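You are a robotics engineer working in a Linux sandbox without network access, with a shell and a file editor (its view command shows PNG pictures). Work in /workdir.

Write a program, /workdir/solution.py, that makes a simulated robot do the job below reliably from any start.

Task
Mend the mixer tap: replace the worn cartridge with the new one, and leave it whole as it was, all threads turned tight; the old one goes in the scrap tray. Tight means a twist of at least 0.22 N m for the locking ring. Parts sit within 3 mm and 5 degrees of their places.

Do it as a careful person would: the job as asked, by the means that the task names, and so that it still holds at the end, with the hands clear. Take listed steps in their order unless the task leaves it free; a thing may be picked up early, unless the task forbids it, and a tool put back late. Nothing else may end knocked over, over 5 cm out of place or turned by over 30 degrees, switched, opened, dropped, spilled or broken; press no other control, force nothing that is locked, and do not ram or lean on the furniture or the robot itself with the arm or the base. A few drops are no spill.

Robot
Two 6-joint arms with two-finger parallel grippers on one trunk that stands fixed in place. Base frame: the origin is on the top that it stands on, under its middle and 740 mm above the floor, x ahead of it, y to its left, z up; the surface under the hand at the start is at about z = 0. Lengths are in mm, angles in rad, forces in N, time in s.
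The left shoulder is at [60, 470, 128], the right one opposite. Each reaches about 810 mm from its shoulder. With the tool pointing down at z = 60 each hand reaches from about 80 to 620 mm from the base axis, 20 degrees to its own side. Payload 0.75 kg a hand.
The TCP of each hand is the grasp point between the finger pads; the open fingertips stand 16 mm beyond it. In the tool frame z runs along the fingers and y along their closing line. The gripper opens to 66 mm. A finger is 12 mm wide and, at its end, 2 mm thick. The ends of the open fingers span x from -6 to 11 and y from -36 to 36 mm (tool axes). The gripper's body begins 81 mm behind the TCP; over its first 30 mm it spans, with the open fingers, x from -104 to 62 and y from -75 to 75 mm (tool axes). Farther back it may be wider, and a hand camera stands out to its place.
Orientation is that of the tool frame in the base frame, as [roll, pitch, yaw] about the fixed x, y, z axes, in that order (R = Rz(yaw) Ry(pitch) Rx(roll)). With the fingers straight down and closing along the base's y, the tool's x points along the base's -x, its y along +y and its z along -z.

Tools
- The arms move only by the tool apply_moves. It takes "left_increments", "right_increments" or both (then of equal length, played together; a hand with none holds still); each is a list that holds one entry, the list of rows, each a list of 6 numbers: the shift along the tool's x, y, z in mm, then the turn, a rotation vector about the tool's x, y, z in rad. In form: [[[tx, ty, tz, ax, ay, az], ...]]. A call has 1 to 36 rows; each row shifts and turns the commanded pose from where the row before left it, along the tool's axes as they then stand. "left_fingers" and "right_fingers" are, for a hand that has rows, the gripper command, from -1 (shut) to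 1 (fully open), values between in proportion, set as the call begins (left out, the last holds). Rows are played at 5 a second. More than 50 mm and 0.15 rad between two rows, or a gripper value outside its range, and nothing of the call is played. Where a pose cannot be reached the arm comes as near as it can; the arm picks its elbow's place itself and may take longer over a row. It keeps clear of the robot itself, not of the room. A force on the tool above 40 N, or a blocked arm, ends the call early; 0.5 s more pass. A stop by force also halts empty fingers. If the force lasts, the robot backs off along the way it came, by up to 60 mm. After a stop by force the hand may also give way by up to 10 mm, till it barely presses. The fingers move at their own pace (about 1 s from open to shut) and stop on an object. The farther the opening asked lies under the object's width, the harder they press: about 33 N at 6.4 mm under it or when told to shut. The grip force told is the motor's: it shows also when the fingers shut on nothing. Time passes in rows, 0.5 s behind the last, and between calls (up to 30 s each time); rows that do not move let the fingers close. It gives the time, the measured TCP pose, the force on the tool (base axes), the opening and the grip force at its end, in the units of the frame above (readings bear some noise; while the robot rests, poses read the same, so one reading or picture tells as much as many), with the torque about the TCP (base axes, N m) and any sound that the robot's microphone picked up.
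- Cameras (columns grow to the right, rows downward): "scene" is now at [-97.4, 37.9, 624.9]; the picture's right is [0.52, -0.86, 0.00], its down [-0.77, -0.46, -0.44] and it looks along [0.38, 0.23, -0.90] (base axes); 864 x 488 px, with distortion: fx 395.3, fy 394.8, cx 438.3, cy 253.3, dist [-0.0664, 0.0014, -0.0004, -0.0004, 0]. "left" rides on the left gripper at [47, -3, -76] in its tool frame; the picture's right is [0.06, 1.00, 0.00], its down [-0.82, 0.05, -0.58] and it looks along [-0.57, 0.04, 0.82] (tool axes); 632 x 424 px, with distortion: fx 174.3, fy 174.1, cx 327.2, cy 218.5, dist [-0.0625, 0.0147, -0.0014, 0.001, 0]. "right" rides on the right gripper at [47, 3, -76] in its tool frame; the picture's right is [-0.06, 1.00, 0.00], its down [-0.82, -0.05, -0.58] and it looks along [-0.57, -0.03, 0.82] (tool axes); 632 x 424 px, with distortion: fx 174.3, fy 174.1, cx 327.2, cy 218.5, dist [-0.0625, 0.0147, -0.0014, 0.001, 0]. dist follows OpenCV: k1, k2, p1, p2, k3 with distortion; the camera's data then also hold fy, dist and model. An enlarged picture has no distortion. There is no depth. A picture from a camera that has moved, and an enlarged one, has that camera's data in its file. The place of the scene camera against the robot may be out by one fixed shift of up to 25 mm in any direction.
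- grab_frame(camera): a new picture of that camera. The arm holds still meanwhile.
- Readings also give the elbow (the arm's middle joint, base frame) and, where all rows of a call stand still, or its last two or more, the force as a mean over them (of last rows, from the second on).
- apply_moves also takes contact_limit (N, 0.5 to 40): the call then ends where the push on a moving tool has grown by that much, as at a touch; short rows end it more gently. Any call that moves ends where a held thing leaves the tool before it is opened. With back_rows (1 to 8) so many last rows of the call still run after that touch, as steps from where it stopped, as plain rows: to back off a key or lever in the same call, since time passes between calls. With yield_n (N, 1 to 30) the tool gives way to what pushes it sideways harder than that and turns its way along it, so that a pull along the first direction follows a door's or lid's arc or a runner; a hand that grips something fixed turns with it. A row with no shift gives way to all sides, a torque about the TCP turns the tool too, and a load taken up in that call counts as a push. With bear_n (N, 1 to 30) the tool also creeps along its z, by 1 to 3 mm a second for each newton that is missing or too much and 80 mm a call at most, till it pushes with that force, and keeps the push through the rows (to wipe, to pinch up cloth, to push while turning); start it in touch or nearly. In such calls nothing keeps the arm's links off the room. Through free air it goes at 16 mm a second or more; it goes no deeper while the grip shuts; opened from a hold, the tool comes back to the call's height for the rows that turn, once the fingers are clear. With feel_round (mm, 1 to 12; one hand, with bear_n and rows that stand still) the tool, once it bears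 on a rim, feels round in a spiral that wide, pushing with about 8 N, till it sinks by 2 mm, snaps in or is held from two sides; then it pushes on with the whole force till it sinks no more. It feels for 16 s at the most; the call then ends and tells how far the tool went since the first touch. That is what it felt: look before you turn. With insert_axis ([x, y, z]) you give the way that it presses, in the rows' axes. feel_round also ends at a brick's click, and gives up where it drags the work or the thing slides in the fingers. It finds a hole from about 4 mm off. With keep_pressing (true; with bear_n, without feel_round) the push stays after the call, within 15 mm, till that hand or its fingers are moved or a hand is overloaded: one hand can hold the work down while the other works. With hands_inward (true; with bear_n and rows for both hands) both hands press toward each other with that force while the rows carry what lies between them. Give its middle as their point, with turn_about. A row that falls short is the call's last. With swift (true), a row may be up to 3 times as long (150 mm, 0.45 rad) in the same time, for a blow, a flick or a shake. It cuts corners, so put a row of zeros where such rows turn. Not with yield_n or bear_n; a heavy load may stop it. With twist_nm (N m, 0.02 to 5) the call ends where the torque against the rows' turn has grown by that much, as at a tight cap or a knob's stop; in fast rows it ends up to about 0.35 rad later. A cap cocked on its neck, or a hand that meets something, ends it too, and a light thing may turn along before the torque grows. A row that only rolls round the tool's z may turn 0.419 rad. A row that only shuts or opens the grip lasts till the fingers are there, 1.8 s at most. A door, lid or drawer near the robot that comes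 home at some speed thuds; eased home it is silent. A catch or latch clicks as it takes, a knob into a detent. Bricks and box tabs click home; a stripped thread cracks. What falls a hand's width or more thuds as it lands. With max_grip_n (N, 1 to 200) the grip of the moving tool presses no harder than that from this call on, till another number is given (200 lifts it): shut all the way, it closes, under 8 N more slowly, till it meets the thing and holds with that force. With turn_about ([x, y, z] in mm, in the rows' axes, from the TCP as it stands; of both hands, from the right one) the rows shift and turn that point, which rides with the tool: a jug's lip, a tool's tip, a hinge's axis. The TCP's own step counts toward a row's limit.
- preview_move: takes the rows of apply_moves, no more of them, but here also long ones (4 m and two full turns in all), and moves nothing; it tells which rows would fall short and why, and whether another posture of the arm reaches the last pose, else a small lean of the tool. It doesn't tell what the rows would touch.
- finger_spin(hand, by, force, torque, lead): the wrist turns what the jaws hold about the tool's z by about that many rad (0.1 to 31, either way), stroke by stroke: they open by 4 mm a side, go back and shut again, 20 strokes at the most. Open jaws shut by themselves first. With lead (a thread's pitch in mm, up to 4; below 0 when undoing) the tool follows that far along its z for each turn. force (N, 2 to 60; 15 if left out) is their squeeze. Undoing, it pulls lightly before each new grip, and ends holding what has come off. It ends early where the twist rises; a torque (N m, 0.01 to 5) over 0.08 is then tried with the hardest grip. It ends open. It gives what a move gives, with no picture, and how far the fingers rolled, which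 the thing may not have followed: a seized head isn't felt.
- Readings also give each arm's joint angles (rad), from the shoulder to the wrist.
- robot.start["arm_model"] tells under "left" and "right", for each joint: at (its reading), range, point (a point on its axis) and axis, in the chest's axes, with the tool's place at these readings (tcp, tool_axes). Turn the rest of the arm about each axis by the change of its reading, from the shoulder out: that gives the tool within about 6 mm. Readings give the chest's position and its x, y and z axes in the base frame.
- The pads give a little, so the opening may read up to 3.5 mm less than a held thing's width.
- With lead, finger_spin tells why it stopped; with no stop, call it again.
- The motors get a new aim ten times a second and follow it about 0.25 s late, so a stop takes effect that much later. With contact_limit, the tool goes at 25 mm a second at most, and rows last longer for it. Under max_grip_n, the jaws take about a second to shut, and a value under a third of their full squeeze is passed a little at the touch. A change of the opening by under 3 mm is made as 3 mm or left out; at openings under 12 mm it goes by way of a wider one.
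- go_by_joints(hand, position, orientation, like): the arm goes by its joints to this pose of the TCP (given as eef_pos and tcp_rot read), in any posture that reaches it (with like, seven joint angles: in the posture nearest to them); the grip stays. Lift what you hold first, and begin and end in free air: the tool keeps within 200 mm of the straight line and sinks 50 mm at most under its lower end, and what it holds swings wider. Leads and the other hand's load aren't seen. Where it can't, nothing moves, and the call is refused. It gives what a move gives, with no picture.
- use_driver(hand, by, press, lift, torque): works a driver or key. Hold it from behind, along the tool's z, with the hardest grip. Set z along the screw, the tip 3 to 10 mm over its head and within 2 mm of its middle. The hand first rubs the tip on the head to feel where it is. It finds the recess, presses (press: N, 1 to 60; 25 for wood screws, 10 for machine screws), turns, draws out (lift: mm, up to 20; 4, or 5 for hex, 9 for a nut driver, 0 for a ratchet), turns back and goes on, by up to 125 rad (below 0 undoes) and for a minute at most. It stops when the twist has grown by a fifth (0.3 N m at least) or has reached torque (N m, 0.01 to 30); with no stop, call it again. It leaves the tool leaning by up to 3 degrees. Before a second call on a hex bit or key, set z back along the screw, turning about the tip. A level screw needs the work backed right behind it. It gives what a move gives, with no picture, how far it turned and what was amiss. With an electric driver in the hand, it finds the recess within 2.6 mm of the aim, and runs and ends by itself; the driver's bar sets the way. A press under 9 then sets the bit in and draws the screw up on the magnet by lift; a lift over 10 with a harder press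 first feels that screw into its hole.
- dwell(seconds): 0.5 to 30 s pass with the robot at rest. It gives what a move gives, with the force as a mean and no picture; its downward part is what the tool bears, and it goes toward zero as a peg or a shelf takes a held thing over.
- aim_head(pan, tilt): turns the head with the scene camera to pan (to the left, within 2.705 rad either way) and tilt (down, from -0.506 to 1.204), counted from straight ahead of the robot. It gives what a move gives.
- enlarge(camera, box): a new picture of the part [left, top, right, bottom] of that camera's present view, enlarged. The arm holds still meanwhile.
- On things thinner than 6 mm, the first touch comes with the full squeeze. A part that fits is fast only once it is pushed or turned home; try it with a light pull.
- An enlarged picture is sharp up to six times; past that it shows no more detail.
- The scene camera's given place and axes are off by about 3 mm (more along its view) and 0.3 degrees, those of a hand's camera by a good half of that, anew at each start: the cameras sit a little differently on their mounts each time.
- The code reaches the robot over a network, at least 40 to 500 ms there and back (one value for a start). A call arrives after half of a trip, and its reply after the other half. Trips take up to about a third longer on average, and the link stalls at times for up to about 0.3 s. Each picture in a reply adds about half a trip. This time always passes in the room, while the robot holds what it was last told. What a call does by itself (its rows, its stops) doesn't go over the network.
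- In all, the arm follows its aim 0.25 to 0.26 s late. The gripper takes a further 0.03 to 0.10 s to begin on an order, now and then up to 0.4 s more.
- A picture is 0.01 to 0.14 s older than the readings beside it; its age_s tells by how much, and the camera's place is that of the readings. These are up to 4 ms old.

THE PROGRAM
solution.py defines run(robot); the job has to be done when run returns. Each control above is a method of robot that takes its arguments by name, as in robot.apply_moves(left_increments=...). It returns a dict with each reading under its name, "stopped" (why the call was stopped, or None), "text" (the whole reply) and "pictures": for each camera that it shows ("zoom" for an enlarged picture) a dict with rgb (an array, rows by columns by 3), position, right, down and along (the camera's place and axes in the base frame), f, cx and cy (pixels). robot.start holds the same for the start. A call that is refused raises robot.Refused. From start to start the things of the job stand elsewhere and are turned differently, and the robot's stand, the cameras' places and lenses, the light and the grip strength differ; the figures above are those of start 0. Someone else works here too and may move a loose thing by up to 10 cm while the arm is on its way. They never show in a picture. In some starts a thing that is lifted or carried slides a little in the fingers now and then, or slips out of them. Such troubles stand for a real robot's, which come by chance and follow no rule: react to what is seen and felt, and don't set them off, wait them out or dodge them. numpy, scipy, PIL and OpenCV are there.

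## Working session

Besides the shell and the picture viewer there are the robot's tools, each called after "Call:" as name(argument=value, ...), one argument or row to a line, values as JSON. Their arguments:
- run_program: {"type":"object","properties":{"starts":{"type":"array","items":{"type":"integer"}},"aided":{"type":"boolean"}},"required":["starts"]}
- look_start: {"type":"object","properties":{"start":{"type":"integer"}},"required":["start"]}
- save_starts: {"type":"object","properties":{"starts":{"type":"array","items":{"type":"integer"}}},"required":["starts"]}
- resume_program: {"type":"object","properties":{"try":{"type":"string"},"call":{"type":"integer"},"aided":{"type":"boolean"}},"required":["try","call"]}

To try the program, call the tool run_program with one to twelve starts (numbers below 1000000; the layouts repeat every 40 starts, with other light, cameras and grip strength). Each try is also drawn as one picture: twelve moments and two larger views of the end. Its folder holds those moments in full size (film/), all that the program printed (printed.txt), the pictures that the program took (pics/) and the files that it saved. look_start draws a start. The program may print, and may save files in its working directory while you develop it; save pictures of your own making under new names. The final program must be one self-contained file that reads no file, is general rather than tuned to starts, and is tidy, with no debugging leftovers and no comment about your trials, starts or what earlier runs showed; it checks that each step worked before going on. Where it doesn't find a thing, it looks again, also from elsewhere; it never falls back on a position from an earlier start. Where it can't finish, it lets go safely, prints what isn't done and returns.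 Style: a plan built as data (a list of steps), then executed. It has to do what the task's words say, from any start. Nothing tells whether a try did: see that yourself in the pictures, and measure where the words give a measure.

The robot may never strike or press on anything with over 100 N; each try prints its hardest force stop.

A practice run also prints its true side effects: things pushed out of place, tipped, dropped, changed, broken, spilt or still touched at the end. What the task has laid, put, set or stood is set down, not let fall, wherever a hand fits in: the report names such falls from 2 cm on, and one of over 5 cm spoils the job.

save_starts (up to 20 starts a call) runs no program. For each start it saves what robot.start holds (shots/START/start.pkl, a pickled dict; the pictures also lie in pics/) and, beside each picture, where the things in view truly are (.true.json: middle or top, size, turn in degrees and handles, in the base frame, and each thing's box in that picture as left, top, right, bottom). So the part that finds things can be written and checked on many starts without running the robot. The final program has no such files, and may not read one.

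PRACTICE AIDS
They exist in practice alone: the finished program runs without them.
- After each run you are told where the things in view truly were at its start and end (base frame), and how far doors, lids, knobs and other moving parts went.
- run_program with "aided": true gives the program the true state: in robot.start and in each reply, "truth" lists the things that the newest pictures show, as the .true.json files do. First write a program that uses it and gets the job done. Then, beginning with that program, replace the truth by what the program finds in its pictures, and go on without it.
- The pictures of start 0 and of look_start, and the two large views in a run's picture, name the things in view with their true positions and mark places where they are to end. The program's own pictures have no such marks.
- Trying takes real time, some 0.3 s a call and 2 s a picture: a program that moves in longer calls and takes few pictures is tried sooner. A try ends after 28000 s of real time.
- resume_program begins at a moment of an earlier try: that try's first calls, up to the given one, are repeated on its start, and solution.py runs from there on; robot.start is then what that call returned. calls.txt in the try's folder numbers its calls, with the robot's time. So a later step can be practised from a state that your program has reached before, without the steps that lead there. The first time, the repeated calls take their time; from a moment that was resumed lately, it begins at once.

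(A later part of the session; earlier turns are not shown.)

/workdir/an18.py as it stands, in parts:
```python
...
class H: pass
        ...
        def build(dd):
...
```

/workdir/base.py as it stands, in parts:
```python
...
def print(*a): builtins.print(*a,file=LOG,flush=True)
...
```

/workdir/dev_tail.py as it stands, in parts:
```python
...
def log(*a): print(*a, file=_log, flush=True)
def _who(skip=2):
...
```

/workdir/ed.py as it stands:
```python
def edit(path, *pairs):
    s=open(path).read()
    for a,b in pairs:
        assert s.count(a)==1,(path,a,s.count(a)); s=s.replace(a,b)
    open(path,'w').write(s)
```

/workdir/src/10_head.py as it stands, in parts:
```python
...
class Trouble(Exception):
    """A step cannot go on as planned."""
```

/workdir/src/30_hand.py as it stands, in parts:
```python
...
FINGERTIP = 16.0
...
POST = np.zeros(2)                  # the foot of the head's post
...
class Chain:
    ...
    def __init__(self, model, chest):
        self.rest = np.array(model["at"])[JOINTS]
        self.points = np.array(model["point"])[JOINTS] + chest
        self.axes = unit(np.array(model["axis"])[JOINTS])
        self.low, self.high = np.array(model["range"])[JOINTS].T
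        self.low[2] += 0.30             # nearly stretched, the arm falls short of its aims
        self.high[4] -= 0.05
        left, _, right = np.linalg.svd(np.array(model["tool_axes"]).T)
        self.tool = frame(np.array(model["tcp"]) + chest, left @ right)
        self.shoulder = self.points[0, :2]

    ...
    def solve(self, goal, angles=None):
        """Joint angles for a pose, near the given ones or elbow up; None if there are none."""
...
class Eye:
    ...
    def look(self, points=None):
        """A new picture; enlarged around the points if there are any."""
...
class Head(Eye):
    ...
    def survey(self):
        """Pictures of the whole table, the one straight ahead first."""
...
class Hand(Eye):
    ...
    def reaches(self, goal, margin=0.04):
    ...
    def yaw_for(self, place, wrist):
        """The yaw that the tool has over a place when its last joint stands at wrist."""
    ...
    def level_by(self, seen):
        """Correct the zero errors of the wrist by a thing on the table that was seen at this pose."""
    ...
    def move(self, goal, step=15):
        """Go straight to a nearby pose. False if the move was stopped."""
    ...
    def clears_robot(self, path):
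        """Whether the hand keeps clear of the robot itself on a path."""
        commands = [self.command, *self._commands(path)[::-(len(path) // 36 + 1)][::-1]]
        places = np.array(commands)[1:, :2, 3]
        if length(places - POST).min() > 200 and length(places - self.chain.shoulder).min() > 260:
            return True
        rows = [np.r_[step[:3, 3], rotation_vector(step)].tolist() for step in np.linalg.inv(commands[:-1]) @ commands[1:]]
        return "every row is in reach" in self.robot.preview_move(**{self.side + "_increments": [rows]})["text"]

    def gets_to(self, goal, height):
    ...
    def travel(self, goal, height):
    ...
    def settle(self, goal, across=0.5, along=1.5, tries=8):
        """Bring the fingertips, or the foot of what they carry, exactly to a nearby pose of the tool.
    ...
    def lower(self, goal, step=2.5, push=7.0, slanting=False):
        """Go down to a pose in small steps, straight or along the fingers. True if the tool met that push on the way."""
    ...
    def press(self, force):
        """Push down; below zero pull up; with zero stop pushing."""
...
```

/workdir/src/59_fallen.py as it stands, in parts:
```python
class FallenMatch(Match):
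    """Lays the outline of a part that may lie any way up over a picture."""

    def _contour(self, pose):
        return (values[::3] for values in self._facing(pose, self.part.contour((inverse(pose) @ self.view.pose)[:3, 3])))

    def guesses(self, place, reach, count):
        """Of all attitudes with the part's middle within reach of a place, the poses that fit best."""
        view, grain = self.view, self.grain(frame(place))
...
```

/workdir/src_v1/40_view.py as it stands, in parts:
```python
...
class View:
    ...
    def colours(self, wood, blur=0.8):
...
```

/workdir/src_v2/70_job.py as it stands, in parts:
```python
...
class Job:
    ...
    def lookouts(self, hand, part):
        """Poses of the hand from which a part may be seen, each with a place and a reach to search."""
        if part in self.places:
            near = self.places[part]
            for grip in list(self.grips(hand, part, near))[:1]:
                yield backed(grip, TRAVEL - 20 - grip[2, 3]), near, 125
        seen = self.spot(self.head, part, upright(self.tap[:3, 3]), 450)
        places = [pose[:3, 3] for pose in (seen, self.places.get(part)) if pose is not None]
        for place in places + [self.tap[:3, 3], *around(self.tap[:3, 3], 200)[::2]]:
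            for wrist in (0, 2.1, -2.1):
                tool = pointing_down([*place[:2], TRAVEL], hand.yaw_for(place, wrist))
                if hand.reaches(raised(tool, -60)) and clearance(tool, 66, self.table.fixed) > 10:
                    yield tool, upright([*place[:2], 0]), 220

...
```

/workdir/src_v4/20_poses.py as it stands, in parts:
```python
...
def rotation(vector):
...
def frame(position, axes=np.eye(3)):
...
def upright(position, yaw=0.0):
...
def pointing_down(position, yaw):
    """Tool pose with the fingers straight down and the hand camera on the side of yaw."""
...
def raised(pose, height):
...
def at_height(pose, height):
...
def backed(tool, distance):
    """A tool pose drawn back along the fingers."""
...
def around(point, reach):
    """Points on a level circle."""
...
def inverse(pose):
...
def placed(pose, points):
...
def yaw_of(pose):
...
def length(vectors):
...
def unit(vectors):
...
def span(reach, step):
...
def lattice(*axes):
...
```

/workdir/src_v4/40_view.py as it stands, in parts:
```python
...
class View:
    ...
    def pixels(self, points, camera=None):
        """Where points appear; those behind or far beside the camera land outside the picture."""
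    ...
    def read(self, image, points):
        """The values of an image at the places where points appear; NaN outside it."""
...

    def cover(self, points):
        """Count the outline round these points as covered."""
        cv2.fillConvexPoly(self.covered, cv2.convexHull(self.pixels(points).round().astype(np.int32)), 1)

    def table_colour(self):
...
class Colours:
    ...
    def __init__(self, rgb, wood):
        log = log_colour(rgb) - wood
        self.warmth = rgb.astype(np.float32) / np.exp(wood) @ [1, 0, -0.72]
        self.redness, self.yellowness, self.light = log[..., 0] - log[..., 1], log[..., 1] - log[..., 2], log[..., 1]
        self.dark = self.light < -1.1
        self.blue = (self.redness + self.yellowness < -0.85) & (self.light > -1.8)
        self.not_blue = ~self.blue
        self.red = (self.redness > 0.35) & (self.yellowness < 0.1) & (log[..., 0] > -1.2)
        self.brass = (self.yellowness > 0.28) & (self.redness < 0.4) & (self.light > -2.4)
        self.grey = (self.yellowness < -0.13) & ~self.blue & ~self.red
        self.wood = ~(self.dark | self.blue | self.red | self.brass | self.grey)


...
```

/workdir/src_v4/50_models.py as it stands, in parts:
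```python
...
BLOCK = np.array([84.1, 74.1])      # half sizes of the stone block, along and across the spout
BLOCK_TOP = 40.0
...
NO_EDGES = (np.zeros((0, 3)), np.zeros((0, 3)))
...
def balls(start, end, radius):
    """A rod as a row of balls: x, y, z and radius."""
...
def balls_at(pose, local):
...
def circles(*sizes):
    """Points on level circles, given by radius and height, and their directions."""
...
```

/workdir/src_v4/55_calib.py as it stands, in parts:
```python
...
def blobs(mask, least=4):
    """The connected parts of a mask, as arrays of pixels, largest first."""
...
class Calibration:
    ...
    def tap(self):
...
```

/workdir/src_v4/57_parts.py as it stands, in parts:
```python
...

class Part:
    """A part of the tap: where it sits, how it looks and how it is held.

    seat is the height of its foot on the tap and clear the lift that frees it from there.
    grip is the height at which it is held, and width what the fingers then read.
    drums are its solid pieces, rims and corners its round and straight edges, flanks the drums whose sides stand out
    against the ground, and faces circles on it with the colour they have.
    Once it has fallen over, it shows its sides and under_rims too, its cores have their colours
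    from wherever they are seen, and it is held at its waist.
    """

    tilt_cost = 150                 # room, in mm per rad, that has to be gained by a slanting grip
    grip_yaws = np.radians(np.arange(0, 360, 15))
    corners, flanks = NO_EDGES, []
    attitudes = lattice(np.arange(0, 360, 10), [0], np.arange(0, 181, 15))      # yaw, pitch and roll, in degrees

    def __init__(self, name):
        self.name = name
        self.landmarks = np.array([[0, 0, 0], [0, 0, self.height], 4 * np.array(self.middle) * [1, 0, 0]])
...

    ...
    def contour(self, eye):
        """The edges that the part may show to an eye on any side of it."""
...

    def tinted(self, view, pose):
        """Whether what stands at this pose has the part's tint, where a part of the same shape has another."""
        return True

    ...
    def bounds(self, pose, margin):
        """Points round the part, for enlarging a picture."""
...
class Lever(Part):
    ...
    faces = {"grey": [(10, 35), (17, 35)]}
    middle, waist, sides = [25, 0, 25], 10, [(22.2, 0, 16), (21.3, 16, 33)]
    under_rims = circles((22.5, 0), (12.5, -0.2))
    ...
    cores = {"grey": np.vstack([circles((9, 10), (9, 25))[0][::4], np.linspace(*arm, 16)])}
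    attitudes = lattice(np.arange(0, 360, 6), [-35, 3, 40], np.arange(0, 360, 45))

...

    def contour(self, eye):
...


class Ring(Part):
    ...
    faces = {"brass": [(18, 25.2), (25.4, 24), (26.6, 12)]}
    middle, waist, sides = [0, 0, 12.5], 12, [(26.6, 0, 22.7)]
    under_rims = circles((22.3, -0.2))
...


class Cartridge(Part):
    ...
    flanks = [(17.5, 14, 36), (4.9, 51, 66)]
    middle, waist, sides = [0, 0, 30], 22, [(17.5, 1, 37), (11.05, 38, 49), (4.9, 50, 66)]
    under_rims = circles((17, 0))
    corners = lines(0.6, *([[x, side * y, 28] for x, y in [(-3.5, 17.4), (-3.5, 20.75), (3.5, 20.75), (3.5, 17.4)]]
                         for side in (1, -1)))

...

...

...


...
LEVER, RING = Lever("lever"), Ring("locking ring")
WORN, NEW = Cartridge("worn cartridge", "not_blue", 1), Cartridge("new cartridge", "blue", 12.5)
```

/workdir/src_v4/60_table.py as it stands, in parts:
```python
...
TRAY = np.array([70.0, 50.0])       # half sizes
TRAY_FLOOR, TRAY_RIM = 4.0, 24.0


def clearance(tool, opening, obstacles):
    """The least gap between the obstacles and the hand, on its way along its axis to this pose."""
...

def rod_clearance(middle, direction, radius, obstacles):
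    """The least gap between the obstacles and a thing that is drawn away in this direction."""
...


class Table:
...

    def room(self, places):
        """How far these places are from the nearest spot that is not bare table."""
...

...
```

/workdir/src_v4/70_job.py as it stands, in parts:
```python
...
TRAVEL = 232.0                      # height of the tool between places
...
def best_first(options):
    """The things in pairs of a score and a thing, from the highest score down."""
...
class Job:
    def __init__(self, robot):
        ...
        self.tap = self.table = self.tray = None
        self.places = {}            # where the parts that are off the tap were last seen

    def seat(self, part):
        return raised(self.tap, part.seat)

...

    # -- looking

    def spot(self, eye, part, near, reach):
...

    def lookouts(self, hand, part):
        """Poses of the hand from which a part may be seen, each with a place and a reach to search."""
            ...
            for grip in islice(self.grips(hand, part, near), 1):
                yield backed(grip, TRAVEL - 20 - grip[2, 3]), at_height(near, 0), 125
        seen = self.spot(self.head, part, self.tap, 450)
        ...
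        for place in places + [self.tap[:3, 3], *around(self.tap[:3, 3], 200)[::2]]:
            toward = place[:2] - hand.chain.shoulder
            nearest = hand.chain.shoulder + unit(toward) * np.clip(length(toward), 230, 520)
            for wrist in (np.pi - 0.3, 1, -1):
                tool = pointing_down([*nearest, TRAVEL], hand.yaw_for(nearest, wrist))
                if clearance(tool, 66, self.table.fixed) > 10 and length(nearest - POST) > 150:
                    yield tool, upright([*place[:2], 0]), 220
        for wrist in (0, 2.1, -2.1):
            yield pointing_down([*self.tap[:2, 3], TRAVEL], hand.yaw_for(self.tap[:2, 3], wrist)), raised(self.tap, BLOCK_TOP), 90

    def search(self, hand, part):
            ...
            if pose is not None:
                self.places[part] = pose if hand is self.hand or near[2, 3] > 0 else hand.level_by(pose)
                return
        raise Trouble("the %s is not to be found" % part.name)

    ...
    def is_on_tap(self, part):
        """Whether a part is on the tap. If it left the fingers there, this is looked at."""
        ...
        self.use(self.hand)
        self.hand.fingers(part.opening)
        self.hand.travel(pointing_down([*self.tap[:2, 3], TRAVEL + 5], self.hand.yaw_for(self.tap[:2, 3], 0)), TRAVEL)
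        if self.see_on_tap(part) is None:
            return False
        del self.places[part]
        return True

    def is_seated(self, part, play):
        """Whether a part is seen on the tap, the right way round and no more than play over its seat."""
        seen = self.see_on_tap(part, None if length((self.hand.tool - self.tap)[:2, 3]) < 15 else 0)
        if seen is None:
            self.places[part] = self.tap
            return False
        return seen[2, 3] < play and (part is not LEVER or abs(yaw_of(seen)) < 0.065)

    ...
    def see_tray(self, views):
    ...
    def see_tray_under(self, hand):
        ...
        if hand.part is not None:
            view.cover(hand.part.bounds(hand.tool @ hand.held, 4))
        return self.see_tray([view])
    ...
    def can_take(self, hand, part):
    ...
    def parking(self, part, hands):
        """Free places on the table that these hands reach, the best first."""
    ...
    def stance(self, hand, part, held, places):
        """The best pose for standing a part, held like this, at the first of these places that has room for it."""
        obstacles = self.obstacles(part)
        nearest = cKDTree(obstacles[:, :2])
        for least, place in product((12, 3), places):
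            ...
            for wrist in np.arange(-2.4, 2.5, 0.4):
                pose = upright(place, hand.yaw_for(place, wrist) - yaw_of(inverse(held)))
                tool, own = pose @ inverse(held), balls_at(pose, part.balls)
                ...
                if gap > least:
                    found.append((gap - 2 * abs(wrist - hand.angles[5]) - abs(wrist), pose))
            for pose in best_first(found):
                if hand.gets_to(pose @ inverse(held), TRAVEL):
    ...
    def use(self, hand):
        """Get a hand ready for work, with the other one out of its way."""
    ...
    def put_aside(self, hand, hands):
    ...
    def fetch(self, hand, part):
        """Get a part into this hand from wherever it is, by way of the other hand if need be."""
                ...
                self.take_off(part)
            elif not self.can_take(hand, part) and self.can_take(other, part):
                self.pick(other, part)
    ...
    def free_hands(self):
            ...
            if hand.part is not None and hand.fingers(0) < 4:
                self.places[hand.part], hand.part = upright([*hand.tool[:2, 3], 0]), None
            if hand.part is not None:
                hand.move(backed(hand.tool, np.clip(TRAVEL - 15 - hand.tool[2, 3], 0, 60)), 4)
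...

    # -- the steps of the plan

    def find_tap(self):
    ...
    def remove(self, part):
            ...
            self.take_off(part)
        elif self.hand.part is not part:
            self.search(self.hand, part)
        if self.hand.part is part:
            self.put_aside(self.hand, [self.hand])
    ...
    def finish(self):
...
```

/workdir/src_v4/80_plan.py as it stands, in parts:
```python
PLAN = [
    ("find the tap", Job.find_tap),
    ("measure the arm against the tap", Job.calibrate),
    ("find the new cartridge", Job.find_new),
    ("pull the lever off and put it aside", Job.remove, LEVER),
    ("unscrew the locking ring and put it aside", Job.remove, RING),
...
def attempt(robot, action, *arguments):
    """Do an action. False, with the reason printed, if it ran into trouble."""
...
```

```bash
cd /workdir; python3 - <<'E'
from ed import edit
edit('src/30_hand.py',
("        self.high[4] -= 0.05\n", "        self.low[4], self.high[4] = 0.3, self.high[4] - 0.05\n"),
('''        return "every row is in reach" in self.robot.preview_move(**{self.side + "_increments": [rows]})["text"]
''','''        answer = self.robot.preview_move(**{self.side + "_increments": [rows]})["text"]
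        return "every row is in reach" in answer or "the other arm" in answer       # which is taken away first
'''))
edit('src/40_view.py',
('''    def cover(self, points):
        """Count the outline round these points as covered."""
        cv2.fillConvexPoly(self.covered, cv2.convexHull(self.pixels(points).round().astype(np.int32)), 1)
''','''    def cover(self, balls):
        """Count what lies behind these balls as covered."""
        radii = self.focal[0] * balls[:, 3] / np.maximum(placed(inverse(self.pose), balls[:, :3])[:, 2], 10)
        for pixel, radius in zip(self.pixels(balls[:, :3]).astype(int), radii):
            cv2.circle(self.covered, pixel.tolist(), int(radius) + 4, 1, -1)
'''))
edit('src/57_parts.py',
('''    Once it has fallen over, it shows its sides and under_rims too, its cores have their colours
    from wherever they are seen, and it is held at its waist.
''','''    Once it has fallen over, it shows its sides and under_rims too, and its cores have their colours from wherever
    they are seen. It is then held at one of its waists, clear of its spurs.
'''),
("    corners, flanks = NO_EDGES, []\n","    corners, flanks, spurs = NO_EDGES, [], np.zeros((0, 4))\n"),
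('''    def tinted(self, view, pose):
        """Whether what''','''    def lowest(self, pose):
        return placed(pose, self.contour(np.array([0, 1, 1e3]))[0])[:, 2].min()

    def landing(self, held):
        """The attitude in which the part, held like this, is put down: on its foot, leaning if need be, or else on its side."""
        fingers = held[2, :3]
        slant = np.arccos(np.clip(-fingers[2], -1, 1))
        lean = np.pi / 2 if slant > STEEPEST + 0.36 else max(slant - STEEPEST, 0)
        pose = frame([0, 0, 0], rotation(unit(np.cross(fingers, [0, 0, -1])) * lean))
        return raised(pose, -self.lowest(pose)) if lean else pose

    def tinted(self, view, pose):
        """Whether what'''),
("class Part:","STEEPEST = 0.72                     # the slant of the tool when it puts a part down\n\n\nclass Part:"),
("middle, waist, sides = [25, 0, 25], 10,","middle, waists, sides = [25, 0, 25], [8, 12, 17],"),
("    attitudes = lattice(np.arange(0, 360, 6)","    spurs = np.vstack([balls(*(arm + [0, side, 0]), 3) for side in (-5, 5)])\n    attitudes = lattice(np.arange(0, 360, 6)"),
("middle, waist, sides = [0, 0, 12.5], 12,","middle, waists, sides = [0, 0, 12.5], [7, 12, 17],"),
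("middle, waist, sides = [0, 0, 30], 22,","middle, waists, sides = [0, 0, 30], [22],"),
("    under_rims = circles((17, 0))\n","    under_rims = circles((17, 0))\n    attitudes = lattice(np.arange(0, 360, 10), [0], np.arange(0, 121, 15))\n"),
)
edit('src/60_table.py',
('''def rod_clearance(''','''def hand_height(tool):
    """How high the lowest point of the open hand is."""
    return placed(tool, np.vstack([lattice([-2, 9], [-36, 36], [FINGERTIP]), lattice([-108, 66], [-79, 79], [-78])]))[:, 2].min()


def rod_clearance('''),
("TRAY_FLOOR, TRAY_RIM = 4.0, 24.0\n","""TRAY_FLOOR, TRAY_RIM = 4.0, 24.0
RIM_BALLS = np.vstack([balls([*TRAY * [x, y], 15], [*TRAY * [-y, x], 15], 6) for x, y in product((1, -1), (1, -1))])
"""),
('''    def room(self''','''    def newcomers(self, views):
        """The middles of the small patches in which new pictures show something that the first ones did not."""
        changed = False
        for view, first in zip(views, self.first):
            now, before = (np.dstack([each.read(image, self.plan.points) for image in each.colours.tones]) for each in (view, first))
            changed |= (length(now - before) > 0.3) & (length(now) > 0.3) & (view.read(view.covered, self.plan.points) == 0)
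        patches = blobs(cv2.morphologyEx(changed.astype(np.uint8), cv2.MORPH_OPEN, np.ones((3, 3))), 12)
        return [self.plan.points[0, 0] + self.plan.cell * np.r_[patch.mean(0), 0] for patch in patches if len(patch) < 500]

    def room(self'''))
edit('src/40_view.py',
("        self.dark = self.light < -1.1\n","        self.tones = [self.light, 2 * self.redness, 2 * self.yellowness]\n        self.dark = self.light < -1.1\n"))
edit('src/70_job.py',
("        self.places = {}            # where the parts that are off the tap were last seen\n",
 "        self.places = {}            # where the parts that are off the tap were last seen\n        self.fallen = set()         # those of them that may not stand on their feet\n"),
('''    def lookouts(self''','''    def over(self, hand, place, wrists):
        """Poses of the hand, with its last joint at these angles, from which it looks down on a place."""
        toward = place[:2] - hand.chain.shoulder
        near = hand.chain.shoulder + unit(toward) * np.clip(length(toward), 250, 520)
        near = POST + unit(near - POST) * max(length(near - POST), 165)
        tools = [pointing_down([*near, TRAVEL], hand.yaw_for(near, wrist)) for wrist in wrists]
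        return [tool for tool in tools if clearance(tool, 66, self.table.fixed) > 10]

    def lookouts(self'''),
("yield backed(grip, TRAVEL - 20 - grip[2, 3]), at_height(near, 0), 125","yield backed(grip, TRAVEL - 20 - grip[2, 3]), near, 125"),
('''            toward = place[:2] - hand.chain.shoulder
            nearest = hand.chain.shoulder + unit(toward) * np.clip(length(toward), 230, 520)
            for wrist in (np.pi - 0.3, 1, -1):
                tool = pointing_down([*nearest, TRAVEL], hand.yaw_for(nearest, wrist))
                if clearance(tool, 66, self.table.fixed) > 10 and length(nearest - POST) > 150:
                    yield tool, upright([*place[:2], 0]), 220
        for wrist in (0, 2.1, -2.1):
            yield pointing_down([*self.tap[:2, 3], TRAVEL], hand.yaw_for(self.tap[:2, 3], wrist)), raised(self.tap, BLOCK_TOP), 90
''','''            for tool in self.over(hand, place, (np.pi - 0.3, 1, -1)):
                yield tool, upright([*place[:2], 0]), 220
'''),
('''near[2, 3] > 0 else hand.level_by(pose)
                return
''','''near[2, 3] > 20 else hand.level_by(pose)
                return
        self.fallen.add(part)
'''),
('''        del self.places[part]
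        return True

    def is_seated''','''        del self.places[part]
        self.fallen.discard(part)
        return True

    def is_seated'''),
('''            self.places[part] = self.tap
            return False
''','''            self.lose(part, self.tap)
            return False
'''),
("view.cover(hand.part.bounds(hand.tool @ hand.held, 4))","view.cover(balls_at(hand.tool @ hand.held, hand.part.balls))"),
('''    # -- looking
''','''    def lose(self, part, pose):
        """Note that a part has fallen from about this pose."""
        self.places[part] = upright([*pose[:2, 3], 0])
        self.fallen.add(part)

    # -- looking
'''),
('''        """The best pose for standing a part, held like this, at the first of these places that has room for it."""
        obstacles = self.obstacles(part)
''','''        """The best pose for putting down a part, held like this, at the first of these places that has room for it."""
        obstacles, landing = self.obstacles(part), part.landing(held)
'''),
("pose = upright(place, hand.yaw_for(place, wrist) - yaw_of(inverse(held)))","pose = upright(place, hand.yaw_for(place, wrist) - yaw_of(landing @ inverse(held))) @ landing"),
('''                    found.append((gap - 2 * abs(wrist - hand.angles[5]) - abs(wrist), pose))
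''','''                    handy = pose[:2, 2] @ unit(hand.chain.shoulder - place[:2])     # lying with its top toward the arm
                    found.append((gap + 20 * handy - 2 * abs(wrist - hand.angles[5]) - abs(wrist), pose))
'''),
('''        hand.fingers(part.opening)
        hand.part = None
''','''        hand.fingers(max(part.opening, hand.width + 20))
        hand.part = None
'''),
('''            elif not self.can_take(hand, part) and''','''            elif part in self.fallen:
                self.stand_up(part)
            elif not self.can_take(hand, part) and'''),
("                self.places[hand.part], hand.part = upright([*hand.tool[:2, 3], 0]), None\n","                self.lose(hand.part, hand.tool)\n                hand.part = None\n"),
('''        elif self.hand.part is not part:
            self.search(self.hand, part)
''','''        elif part in self.fallen:
            self.stand_up(part)
'''),
('''    # -- the steps of the plan
''','''    # -- fallen parts

    def likely_places(self, part):
        """Where a fallen part may lie, by what has changed on the table; the nearest to its fall first."""
        self.finish()
        views, top = self.head.survey(), placed(self.tap, [0, 0, 160])
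        self.see_tray(views)
        known = [(self.seat(LEVER), LEVER)] + [(pose, other) for other, pose in self.places.items() if other is not part]
        for view, (pose, other) in product(views, known):
            view.cover(balls_at(pose, other.balls))
        places, eye = [top], views[0].pose[:3, 3]
        for patch in self.table.newcomers(views):
            low, high = (patch + (eye - patch) * height / eye[2] for height in (18, BLOCK_TOP + 18))
            places.append(high if np.all(np.abs(placed(inverse(self.tap), high)[:2]) < BLOCK) else low)
        fall = self.places.get(part, self.tap)[:3, 3]
        return sorted(places, key=lambda place: length((place - fall)[:2]) + 100 * (place is top))[:6] + [fall + [0, 0, 18]]

    def see_fallen(self, hand, part, place):
        """The pose of a part that lies near a place, by pictures from several sides; or None."""
        if length(place[:2] - hand.chain.shoulder) > 630:
            return None
        self.use(hand)
        hand.fingers(66)
        matches = []
        for tool in self.over(hand, place, (-2.1, 0, 2.1)):
            hand.travel(tool, TRAVEL)
            view = hand.look(around(place, 60 + part.middle[0]))
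            if view.read(view.covered, place[None])[0] == 0:
                matches.append(FallenMatch(view, part))
        guesses = [guess for match in matches[:2] for guess in match.guesses(place, 45, 4)] if len(matches) > 1 else []
        score, pose = max((improved(matches, guess, (3, 2, 1.3, 0.8), 0.04) for guess in guesses), key=lambda fit: fit[0], default=(0, None))
        return pose if score > FALLEN_FIT else None

    def fallen_grips(self, hand, part, pose):
        """The tool poses in which the hand can take a fallen part; first those that let it be put on its foot."""
        floor, middle, found = part.lowest(pose), placed(pose, part.middle), []
        obstacles = np.vstack([self.obstacles(part)] + [balls_at(self.tray, RIM_BALLS)] * (self.tray is not None))
        gaps = length(obstacles[:, :3] - middle) - obstacles[:, 3]
        obstacles = obstacles[(gaps > 0) & (gaps < 300) & (obstacles[:, 2] > floor - 15)]
        obstacles = np.vstack([obstacles, balls_at(pose, part.spurs), [0, 0, -1e3, 0]])
        for waist, yaw, swing in product(part.waists, span(np.pi, 0.175), span(2.45, 0.1)):
            tool = backed(pointing_down([0, 0, waist], yaw) @ frame([0, 0, 0], rotation([0, swing, 0])), 6)
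            grip = pose @ tool
            slant = np.arccos(np.clip(-grip[2, 2], -1, 1))
            if slant > (0.87 if hand is self.hand else 0.35) or hand_height(grip) < floor + 1:
                continue
            landing = part.landing(inverse(tool))
            gap = min(clearance(grip, 66, obstacles), hand_height(grip) - floor, hand_height(landing @ tool), 5)
            if gap > 0.5:
                lean = np.arccos(np.clip(landing[2, 2], -1, 1))
                found.append((gap - 12 * lean - 2 * slant - 6 * abs(grip[2, 1]) - 0.1 * placed(landing, part.middle)[2], grip))
        return (grip for grip in best_first(found)
                if all(clearance(raised(backed(grip, 55), z), 66, obstacles) > 5 for z in range(0, 200, 40))
                and hand.reaches(grip, 0.08) and hand.gets_to(backed(grip, 55), TRAVEL))

    def turn_over(self, hand, part, pose):
        """Take a fallen part and put it down on its foot, or else on its side in a better place. False if it is out of reach."""
        grip = next(self.fallen_grips(hand, part, pose), None)
        if grip is None:
            return False
        hand.travel(backed(grip, 55), TRAVEL)
        middle = placed(pose, part.middle)
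        seen = improved([FallenMatch(hand.look(around(middle, 60 + part.middle[0])), part)], pose, (6, 4, 2, 1.3, 0.8), 0.01)[1]
        shift = frame(placed(seen, part.middle) - middle)
        hand.move(backed(shift @ grip, 45))
        hand.settle(backed(shift @ grip, 40), 1.0)
        if not hand.lower(shift @ grip, 3, slanting=True):
            hand.settle(shift @ grip, 1.0)
        hand.press(0)
        if hand.fingers(0) < 25:
            raise Trouble("the fingers missed the %s" % part.name)
        hand.part, hand.held = part, inverse(hand.tool) @ shift @ pose
        hand.move(raised(hand.tool, 10), 3)
        hand.move(backed(hand.tool, 50))
        self.put_aside(hand, [self.hand, hand])
        return True

    def stand_up(self, part):
        """Find a fallen part and handle it till it is seen to stand on its foot."""
        for _ in range(5):
            for place, hand in product(self.likely_places(part), (self.hand, self.other(self.hand))):
                pose = self.see_fallen(hand, part, place)
                if pose is not None and pose[2, 2] > 0.97 and pose[2, 3] < BLOCK_TOP + 12:
                    self.places[part] = upright([*pose[:2, 3], BLOCK_TOP * (pose[2, 3] > 25)], yaw_of(pose))
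                    return self.fallen.remove(part)
                if pose is not None and self.turn_over(hand, part, pose):
                    break
            else:
                raise Trouble("the %s has fallen where it cannot be seen or reached" % part.name)
        raise Trouble("the %s does not stay on its foot" % part.name)

    # -- the steps of the plan
'''))
edit('src/59_fallen.py', ("class FallenMatch(Match):", "FALLEN_FIT = 0.38\n\n\nclass FallenMatch(Match):"))
E
cat > dev_drop.py <<'E'

# ================= development: drop parts on purpose and let the program recover them
_rng = np.random.default_rng(int(_time.time() * 1000) % 100000)
TRUE_NAMES = {'lever': 'tap lever'}
def true_of(job, part):
    t = _G['truth'].get(TRUE_NAMES.get(part.name, part.name)); place = np.array(t['centre'], float); place[:2] += job.tap[:2, 3] - _G['tap0']
    return place, t.get('tilt')
def drop(job, part):
    hand = job.hand
    if part in job.fallen: return
    job.fetch(hand, part)
    if length((hand.tool - job.tap)[:2, 3]) < 20 and _rng.random() < 0.25:
        place = np.r_[job.tap[:2, 3] + _rng.normal(0, 12, 2), 0]; height = TRAVEL; tilt = 0.1
    else:
        places = list(job.parking(part, [hand])); place = places[_rng.integers(len(places))]; height = _rng.uniform(120, 220); tilt = _rng.uniform(0.2, 0.6)
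    tool = pointing_down([*place[:2], height], hand.yaw_for(place, _rng.uniform(-1.5, 1.5))) @ frame([0, 0, 0], rotation(np.r_[unit(_rng.normal(0, 1, 2)) * tilt, 0]))
    hand.travel(tool, TRAVEL)
    hand.fingers(66); hand.robot.dwell(seconds=1.5); log('DROP', part.name, place, height, tilt)
    job.lose(part, hand.tool); hand.part = None
    hand.travel(pointing_down([*place[:2], TRAVEL + 10], hand.yaw_for(place, 0)), TRAVEL + 10)
def recover(job, part):
    for k in range(2):
        try:
            if not job.is_on_tap(part): job.stand_up(part)
            print('RECOVERED', part.name, true_of(job, part)[1], _G['clock']); return
        except Trouble as t:
            print('recover:', t); attempt(job.hand.robot, job.free_hands)
    print('LOST', part.name, *true_of(job, part))
def note_tap(job): _G['tap0'] = np.array(_G['truth']['locking ring']['centre'][:2], float)
_lp0 = Job.likely_places
def _lp(self, part):
    places = _lp0(self, part); log('%4d LIKELY %s' % (_G['n'], part.name), *[p.round() for p in places], 'TRUE', *true_of(self, part)); return places
Job.likely_places = _lp
_im0 = improved
def improved(matches, pose, steps, turn):
    score, new = _im0(matches, pose, steps, turn)
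    if isinstance(matches[0], FallenMatch):
        _G['matches'].append(dict(n=matches[-1].view.n, ns=[m.view.n for m in matches], kind='fallen', part=matches[0].part.name, args=(pose, steps, turn), pose=new, share=score, who=_who(2))); _pickle.dump(_G['matches'], open('matches.pkl', 'wb'))
        _G['best'] = max(_G.get('best', 0), score)
        if len(matches) == 1: log('%4d CLOSE score %.2f shift %s' % (_G['n'], score, placed(new, matches[0].part.middle) - placed(pose, matches[0].part.middle)))
    return score, new
_sf0 = Job.see_fallen
def _sf(self, hand, part, place):
    _G['best'] = 0; t = _time.process_time(); pose = _sf0(self, hand, part, place); true, tilt = true_of(self, part)
    text = 'none' if pose is None else 'at %s tilt %.0f low %.1f err %s' % (pose[:3, 3].round(), np.degrees(np.arccos(np.clip(pose[2, 2], -1, 1))), part.lowest(pose), (placed(pose, [38, 0, 22.5] if part is LEVER else [0, 0, part.height / 2]) - true).round())
    if _G['best']: log('%4d SEEN %s %s near %s score %.2f %s TRUE %s %s (%.0f s)' % (_G['n'], hand.side, part.name, place.round(), _G['best'], text, true.round(), tilt, _time.process_time() - t))
    return pose
Job.see_fallen = _sf
_fg0 = Job.fallen_grips
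def _fg(self, hand, part, pose):
    for grip in _fg0(self, hand, part, pose):
        tool = inverse(pose) @ grip
        log('%4d GRIP slant %.0f side %.0f swing %.0f lean %.0f height %.1f q %s' % (_G['n'], *np.degrees(np.arccos(np.clip([-grip[2, 2], np.sqrt(1 - grip[2, 1] ** 2), -tool[2, 2], part.landing(inverse(tool))[2, 2]], -1, 1))), hand_height(grip) - part.lowest(pose), hand.true.solve(grip))); yield grip
    log('%4d NO GRIP' % _G['n'])
Job.fallen_grips = _fg
PLAN[3:] = [('note', note_tap)] + [step for part in (LEVER, RING, WORN, NEW) for step in (('drop', drop, part), ('recover', recover, part))]
ATTEMPTS = 2
E
./build.sh dev_tail.py dev_drop.py
```

```text
2155 solution.py
```

Call:
run_program(
  starts=[160,161,162,163,164,165],
  aided=true,
)

```text
start 160: the program crashed; ended at 0 s after 0 calls; force stops 0; side effects: none; picture: runs/025_start160/film.png
truly, at the start (base frame, mm): new cartridge middle [401.0, 157.0, 34.0], turned 57.0 degrees; locking ring middle [320.0, 20.0, 141.0], turned -90.0 degrees; tap lever middle [320.0, 58.0, 177.0], turned -90.0 degrees; tray top [227.0, 398.0, 4.0], turned -119.0 degrees; scrap tray middle [227.0, 398.0, 13.0], turned -119.0 degrees; leaflet middle [577.0, 167.0, 133.0], turned -85.0 degrees
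truly, at the end (base frame, mm): new cartridge middle [401.0, 157.0, 34.0], turned 57.0 degrees; locking ring middle [320.0, 20.0, 141.0], turned -90.0 degrees; tap lever middle [320.0, 58.0, 177.0], turned -90.0 degrees; tray top [227.0, 398.0, 4.0], turned -119.0 degrees; scrap tray middle [227.0, 398.0, 13.0], turned -119.0 degrees; leaflet middle [577.0, 167.0, 133.0], turned -85.0 degrees
Traceback (most recent call last):
  File "solution.py", line 931, in <module>
    class Lever(Part):
  File "solution.py", line 943, in Lever
    spurs = np.vstack([balls(*(arm + [0, side, 0]), 3) for side in (-5, 5)])
                               ^^^
NameError: name 'arm' is not defined

start 161: the program crashed; ended at 0 s after 0 calls; force stops 0; side effects: none; picture: runs/025_start161/film.png
truly, at the start (base frame, mm): new cartridge middle [260.0, -45.0, 34.0], turned 20.0 degrees; locking ring middle [130.0, 130.0, 141.0], turned 90.0 degrees; tap lever middle [130.0, 92.0, 177.0], turned 90.0 degrees; tray top [115.0, -262.0, 4.0], turned 89.0 degrees; scrap tray middle [115.0, -262.0, 13.0], turned 89.0 degrees
truly, at the end (base frame, mm): new cartridge middle [260.0, -45.0, 34.0], turned 20.0 degrees; locking ring middle [130.0, 130.0, 141.0], turned 90.0 degrees; tap lever middle [130.0, 92.0, 177.0], turned 90.0 degrees; tray top [115.0, -262.0, 4.0], turned 89.0 degrees; scrap tray middle [115.0, -262.0, 13.0], turned 89.0 degrees
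Traceback (most recent call last):
  File "solution.py", line 931, in <module>
    class Lever(Part):
  File "solution.py", line 943, in Lever
    spurs = np.vstack([balls(*(arm + [0, side, 0]), 3) for side in (-5, 5)])
                               ^^^
NameError: name 'arm' is not defined

start 162: the program crashed; ended at 0 s after 0 calls; force stops 0; side effects: none; picture: runs/025_start162/film.png
truly, at the start (base frame, mm): new cartridge middle [186.0, 109.0, 34.0], turned -157.0 degrees; locking ring middle [320.0, 20.0, 141.0], turned -90.0 degrees; tap lever middle [320.0, 58.0, 177.0], turned -90.0 degrees; tray top [257.0, 315.0, 4.0], turned 1.0 degrees; scrap tray middle [257.0, 315.0, 13.0], turned 1.0 degrees; leaflet middle [578.0, 78.0, 133.0], turned -77.0 degrees
truly, at the end (base frame, mm): new cartridge middle [186.0, 109.0, 34.0], turned -157.0 degrees; locking ring middle [320.0, 20.0, 141.0], turned -90.0 degrees; tap lever middle [320.0, 58.0, 177.0], turned -90.0 degrees; tray top [257.0, 315.0, 4.0], turned 1.0 degrees; scrap tray middle [257.0, 315.0, 13.0], turned 1.0 degrees; leaflet middle [578.0, 78.0, 133.0], turned -77.0 degrees
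Traceback (most recent call last):
  File "solution.py", line 931, in <module>
    class Lever(Part):
  File "solution.py", line 943, in Lever
    spurs = np.vstack([balls(*(arm + [0, side, 0]), 3) for side in (-5, 5)])
                               ^^^
NameError: name 'arm' is not defined

start 163: the program crashed; ended at 0 s after 0 calls; force stops 0; side effects: none; picture: runs/025_start163/film.png
truly, at the start (base frame, mm): new cartridge middle [165.0, 53.0, 34.0], turned -118.0 degrees; locking ring middle [320.0, 20.0, 141.0], turned -90.0 degrees; tap lever middle [320.0, 58.0, 177.0], turned -90.0 degrees; tray top [161.0, 272.0, 4.0], turned 89.0 degrees; scrap tray middle [161.0, 272.0, 13.0], turned 89.0 degrees; leaflet middle [552.0, 92.0, 133.0], turned -72.0 degrees
truly, at the end (base frame, mm): new cartridge middle [165.0, 53.0, 34.0], turned -118.0 degrees; locking ring middle [320.0, 20.0, 141.0], turned -90.0 degrees; tap lever middle [320.0, 58.0, 177.0], turned -90.0 degrees; tray top [161.0, 272.0, 4.0], turned 89.0 degrees; scrap tray middle [161.0, 272.0, 13.0], turned 89.0 degrees; leaflet middle [552.0, 92.0, 133.0], turned -72.0 degrees
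Traceback (most recent call last):
  File "solution.py", line 931, in <module>
    class Lever(Part):
  File "solution.py", line 943, in Lever
    spurs = np.vstack([balls(*(arm + [0, side, 0]), 3) for side in (-5, 5)])
                               ^^^
NameError: name 'arm' is not defined

start 164: the program crashed; ended at 0 s after 0 calls; force stops 0; side effects: none; picture: runs/025_start164/film.png
truly, at the start (base frame, mm): new cartridge middle [89.0, 113.0, 34.0], turned 2.0 degrees; locking ring middle [170.0, -30.0, 141.0], turned -90.0 degrees; tap lever middle [170.0, 8.0, 177.0], turned -90.0 degrees; tray top [116.0, 251.0, 4.0], turned -83.0 degrees; scrap tray middle [116.0, 251.0, 13.0], turned -83.0 degrees; leaflet middle [397.0, -27.0, 133.0], turned -79.0 degrees
truly, at the end (base frame, mm): new cartridge middle [89.0, 113.0, 34.0], turned 2.0 degrees; locking ring middle [170.0, -30.0, 141.0], turned -90.0 degrees; tap lever middle [170.0, 8.0, 177.0], turned -90.0 degrees; tray top [116.0, 251.0, 4.0], turned -83.0 degrees; scrap tray middle [116.0, 251.0, 13.0], turned -83.0 degrees; leaflet middle [397.0, -27.0, 133.0], turned -79.0 degrees
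Traceback (most recent call last):
  File "solution.py", line 931, in <module>
    class Lever(Part):
  File "solution.py", line 943, in Lever
    spurs = np.vstack([balls(*(arm + [0, side, 0]), 3) for side in (-5, 5)])
                               ^^^
NameError: name 'arm' is not defined

start 165: the program crashed; ended at 0 s after 0 calls; force stops 0; side effects: none; picture: runs/025_start165/film.png
truly, at the start (base frame, mm): new cartridge middle [102.0, 237.0, 34.0], turned -61.0 degrees; locking ring middle [320.0, 20.0, 141.0], turned -90.0 degrees; tap lever middle [320.0, 58.0, 177.0], turned -90.0 degrees; tray top [287.0, 282.0, 4.0], turned -49.0 degrees; scrap tray middle [287.0, 282.0, 13.0], turned -49.0 degrees
truly, at the end (base frame, mm): new cartridge middle [102.0, 237.0, 34.0], turned -61.0 degrees; locking ring middle [320.0, 20.0, 141.0], turned -90.0 degrees; tap lever middle [320.0, 58.0, 177.0], turned -90.0 degrees; tray top [287.0, 282.0, 4.0], turned -49.0 degrees; scrap tray middle [287.0, 282.0, 13.0], turned -49.0 degrees
Traceback (most recent call last):
  File "solution.py", line 931, in <module>
    class Lever(Part):
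  File "solution.py", line 943, in Lever
    spurs = np.vstack([balls(*(arm + [0, side, 0]), 3) for side in (-5, 5)])
                               ^^^
NameError: name 'arm' is not defined
```

```bash
cd /workdir; python3 - <<'E'
from ed import edit
edit('src/57_parts.py', ("np.vstack([balls(*(arm + [0, side, 0]), 3) for side in (-5, 5)])", "np.vstack([balls(*(arm + [0, 5, 0]), 3), balls(*(arm - [0, 5, 0]), 3)])"))
E
cat > build.sh <<'E'
#!/bin/bash
# build.sh [extra files...]: solution.py = src + extras
cd /workdir; cat src/[1-8]*.py "$@" > solution.py; mkdir -p /tmp/b; (cd /tmp/b && python3 -c "import runpy; runpy.run_path('/workdir/solution.py')" && python3 /workdir/names.py /workdir/solution.py); wc -l solution.py
E
cat > names.py <<'E'
# crude lint: undefined globals, unused top-level names and methods
import sys,ast,builtins,symtable,re
src=open(sys.argv[1]).read(); top=symtable.symtable(src,'s','exec'); known={s.get_name() for s in top.get_symbols() if s.is_assigned() or s.is_imported()}|set(dir(builtins))
def walk(t):
    for s in t.get_symbols():
        if s.is_global() and s.is_referenced() and s.get_name() not in known: print('UNDEFINED',s.get_name(),'in',t.get_name())
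        if t.get_type()=='function' and s.is_local() and not s.is_referenced() and not s.get_name().startswith(('_','.')) and s.get_name()!='self' and not any(s.get_name() in [x.get_name() for x in c.get_symbols()] for c in t.get_children()) and 'development' not in src: print('unused local',s.get_name(),'in',t.get_name())
    for c in t.get_children(): walk(c)
walk(top)
if 'development' not in src:
    for n in ast.walk(ast.parse(src)):
        names=[n.name] if isinstance(n,(ast.FunctionDef,ast.ClassDef)) else [n.attr] if isinstance(n,ast.Attribute) and isinstance(n.ctx,ast.Store) else [n.id] if isinstance(n,ast.Name) and isinstance(n.ctx,ast.Store) else []
        for name in names:
            if len(re.findall(r'\b%s\b'%name,src))<2 and not name.startswith('__') and name!='run': print('unused',name)
E
./build.sh; ./build.sh dev_tail.py dev_drop.py
```

```text
unused local angle in flank_lines
unused local least in blobs
unused local count in blobs
unused local labels in blobs
unused local camera in misses
unused local view in tinted
unused local pose in tinted
unused local yaw in blindness
unused local margin in bounds
unused local side in genexpr
unused local side in genexpr
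unused local turn in in_fingers
unused local poses in colouring
unused local but in obstacles
unused local plain in scrap_worn
2014 solution.py
2155 solution.py
```

Call:
run_program(
  starts=[160,161,162,163,164,165],
  aided=true,
)

```text
start 160: the program ran to its end; ended at 1266 s after 771 calls; force stops 2, the hardest at 84 N; side effects: mx worn was dropped, not set down; mx lever was dropped, not set down; mx cartridge was dropped, not set down; picture: runs/026_start160/film.png
truly, at the start (base frame, mm): new cartridge middle [401.0, 157.0, 34.0], turned 57.0 degrees; locking ring middle [320.0, 20.0, 141.0], turned -90.0 degrees; tap lever middle [320.0, 58.0, 177.0], turned -90.0 degrees; tray top [227.0, 398.0, 4.0], turned -119.0 degrees; scrap tray middle [227.0, 398.0, 13.0], turned -119.0 degrees; leaflet middle [577.0, 167.0, 133.0], turned -85.0 degrees
truly, at the end (base frame, mm): new cartridge middle [208.0, 269.0, 34.0], turned 30.0 degrees; locking ring middle [355.0, 325.0, 12.0], turned -114.0 degrees; tap lever middle [194.0, 348.0, 35.0], turned 154.0 degrees; worn cartridge middle [99.0, 254.0, 34.0], turned 176.0 degrees; tray top [232.0, 387.0, 4.0], turned -117.0 degrees; scrap tray middle [232.0, 387.0, 13.0], turned -117.0 degrees; leaflet middle [577.0, 167.0, 133.0], turned -85.0 degrees
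recover: the lever did not come down on its foot
Trouble: the lever did not come down on its foot.
recover: the lever has fallen where it cannot be seen or reached
Trouble: the left arm was stopped on its way (stopped in row 18 (right hand): the force on the tool passed its limit at 84 N (the readings are from after the stop) (hand on the other arm); the commanded pose is now the measured one).
LOST lever [200.22 349.3   35.  ] 180
RECOVERED locking ring 0 739.3
RECOVERED worn cartridge 0 1085.9
RECOVERED new cartridge 0 1266.2
The tap is mended.
calls 771 clock 1266.2 real 1014 MB 319

start 161: the program ran to its end; ended at 1009 s after 702 calls; force stops 0; side effects: none; picture: runs/026_start161/film.png
truly, at the start (base frame, mm): new cartridge middle [260.0, -45.0, 34.0], turned 20.0 degrees; locking ring middle [130.0, 130.0, 141.0], turned 90.0 degrees; tap lever middle [130.0, 92.0, 177.0], turned 90.0 degrees; tray top [115.0, -262.0, 4.0], turned 89.0 degrees; scrap tray middle [115.0, -262.0, 13.0], turned 89.0 degrees
truly, at the end (base frame, mm): new cartridge middle [274.0, 427.0, 34.0], turned -120.0 degrees; locking ring middle [228.0, 301.0, 12.0], turned 152.0 degrees; tap lever middle [345.0, 158.0, 23.0], turned -141.0 degrees; worn cartridge middle [354.0, 306.0, 34.0], turned -157.0 degrees; tray top [115.0, -262.0, 4.0], turned 89.0 degrees; shelf stud box middle [340.0, -520.0, 14.0], turned 8.0 degrees; scrap tray middle [115.0, -262.0, 13.0], turned 89.0 degrees
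RECOVERED lever 0 291.1
RECOVERED locking ring 0 689.6
RECOVERED worn cartridge 0 850.9
RECOVERED new cartridge 0 1009.0
The tap is mended.
calls 702 clock 1009.0 real 839 MB 283

start 162: the program ran to its end; ended at 970 s after 539 calls; force stops 1, the hardest at 40 N; side effects: mx lever on the floor; mx ring was dropped, not set down; mx worn was dropped, not set down; mx lever was dropped, not set down; picture: runs/026_start162/film.png
truly, at the start (base frame, mm): new cartridge middle [186.0, 109.0, 34.0], turned -157.0 degrees; locking ring middle [320.0, 20.0, 141.0], turned -90.0 degrees; tap lever middle [320.0, 58.0, 177.0], turned -90.0 degrees; tray top [257.0, 315.0, 4.0], turned 1.0 degrees; scrap tray middle [257.0, 315.0, 13.0], turned 1.0 degrees; leaflet middle [578.0, 78.0, 133.0], turned -77.0 degrees
truly, at the end (base frame, mm): new cartridge middle [261.0, 669.0, 34.0], turned -112.0 degrees; locking ring middle [398.0, 569.0, 12.0], turned -9.0 degrees; tap lever middle [7.0, -196.0, -722.0], turned -134.0 degrees; worn cartridge middle [430.0, 372.0, 34.0], turned -152.0 degrees; tray top [257.0, 315.0, 4.0], turned 1.0 degrees; shelf stud box middle [110.0, 670.0, 14.0], turned -172.0 degrees; scrap tray middle [257.0, 315.0, 13.0], turned 1.0 degrees
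recover: the lever has fallen where it cannot be seen or reached
recover: the lever has fallen where it cannot be seen or reached
LOST lever [  12.48 -200.57 -722.  ] 90
RECOVERED locking ring 0 521.6
RECOVERED worn cartridge 0 764.0
RECOVERED new cartridge 0 970.2
The tap is mended.
calls 539 clock 970.2 real 748 MB 299

start 163: the program ran to its end; ended at 1700 s after 1177 calls; force stops 0; side effects: none; picture: runs/026_start163/film.png
truly, at the start (base frame, mm): new cartridge middle [165.0, 53.0, 34.0], turned -118.0 degrees; locking ring middle [320.0, 20.0, 141.0], turned -90.0 degrees; tap lever middle [320.0, 58.0, 177.0], turned -90.0 degrees; tray top [161.0, 272.0, 4.0], turned 89.0 degrees; scrap tray middle [161.0, 272.0, 13.0], turned 89.0 degrees; leaflet middle [552.0, 92.0, 133.0], turned -72.0 degrees
truly, at the end (base frame, mm): new cartridge middle [147.0, 118.0, 34.0], turned 116.0 degrees; locking ring middle [-10.0, 164.0, 12.0], turned 47.0 degrees; tap lever middle [302.0, 361.0, 23.0], turned -17.0 degrees; worn cartridge middle [460.0, 419.0, 34.0], turned 18.0 degrees; tray top [161.0, 272.0, 4.0], turned 89.0 degrees; scrap tray middle [161.0, 272.0, 13.0], turned 89.0 degrees; leaflet middle [552.0, 92.0, 133.0], turned -72.0 degrees
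RECOVERED lever 0 304.2
recover: the locking ring does not stay on its foot
recover: the fingers missed the locking ring
LOST locking ring [ -3.88 235.26  34.  ] 171
RECOVERED worn cartridge 0 1526.0
RECOVERED new cartridge 0 1699.5
The tap is mended.
calls 1177 clock 1699.5 real 1368 MB 306

start 164: the program ran to its end; ended at 1023 s after 606 calls; force stops 0; side effects: mx worn was dropped, not set down; mx lever was dropped, not set down; mx cartridge was dropped, not set down; picture: runs/026_start164/film.png
truly, at the start (base frame, mm): new cartridge middle [89.0, 113.0, 34.0], turned 2.0 degrees; locking ring middle [170.0, -30.0, 141.0], turned -90.0 degrees; tap lever middle [170.0, 8.0, 177.0], turned -90.0 degrees; tray top [116.0, 251.0, 4.0], turned -83.0 degrees; scrap tray middle [116.0, 251.0, 13.0], turned -83.0 degrees; leaflet middle [397.0, -27.0, 133.0], turned -79.0 degrees
truly, at the end (base frame, mm): new cartridge middle [448.0, 423.0, 34.0], turned -79.0 degrees; locking ring middle [-116.0, 80.0, 12.0], turned -105.0 degrees; tap lever middle [236.0, 277.0, 22.0], turned 118.0 degrees; worn cartridge middle [242.0, 411.0, 18.0], turned -179.0 degrees; tray top [116.0, 251.0, 4.0], turned -83.0 degrees
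recover: the lever did not come down on its foot
Trouble: the lever did not come down on its foot.
recover: the lever has fallen where it cannot be seen or reached
LOST lever [249.86 302.07  17.  ] 90
RECOVERED locking ring 0 605.4
recover: the worn cartridge did not come down on its foot
Trouble: the worn cartridge did not come down on its foot.
recover: the worn cartridge has fallen where it cannot be seen or reached
LOST worn cartridge [239.86 408.07  18.  ] 90
RECOVERED new cartridge 0 1022.7
The tap is mended.
calls 606 clock 1022.7 real 812 MB 309

start 165: the program ran to its end; ended at 840 s after 598 calls; force stops 0; side effects: none; picture: runs/026_start165/film.png
truly, at the start (base frame, mm): new cartridge middle [102.0, 237.0, 34.0], turned -61.0 degrees; locking ring middle [320.0, 20.0, 141.0], turned -90.0 degrees; tap lever middle [320.0, 58.0, 177.0], turned -90.0 degrees; tray top [287.0, 282.0, 4.0], turned -49.0 degrees; scrap tray middle [287.0, 282.0, 13.0], turned -49.0 degrees
truly, at the end (base frame, mm): new cartridge middle [122.0, 251.0, 34.0], turned 148.0 degrees; locking ring middle [460.0, 349.0, 12.0], turned -50.0 degrees; tap lever middle [162.0, 93.0, 23.0], turned 130.0 degrees; tray top [287.0, 282.0, 4.0], turned -49.0 degrees; scrap tray middle [287.0, 282.0, 13.0], turned -49.0 degrees
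RECOVERED lever 0 279.0
RECOVERED locking ring 0 478.4
RECOVERED worn cartridge 0 627.0
recover: the fingers missed the new cartridge
RECOVERED new cartridge 0 839.8
The tap is mended.
calls 598 clock 839.8 real 681 MB 306
```

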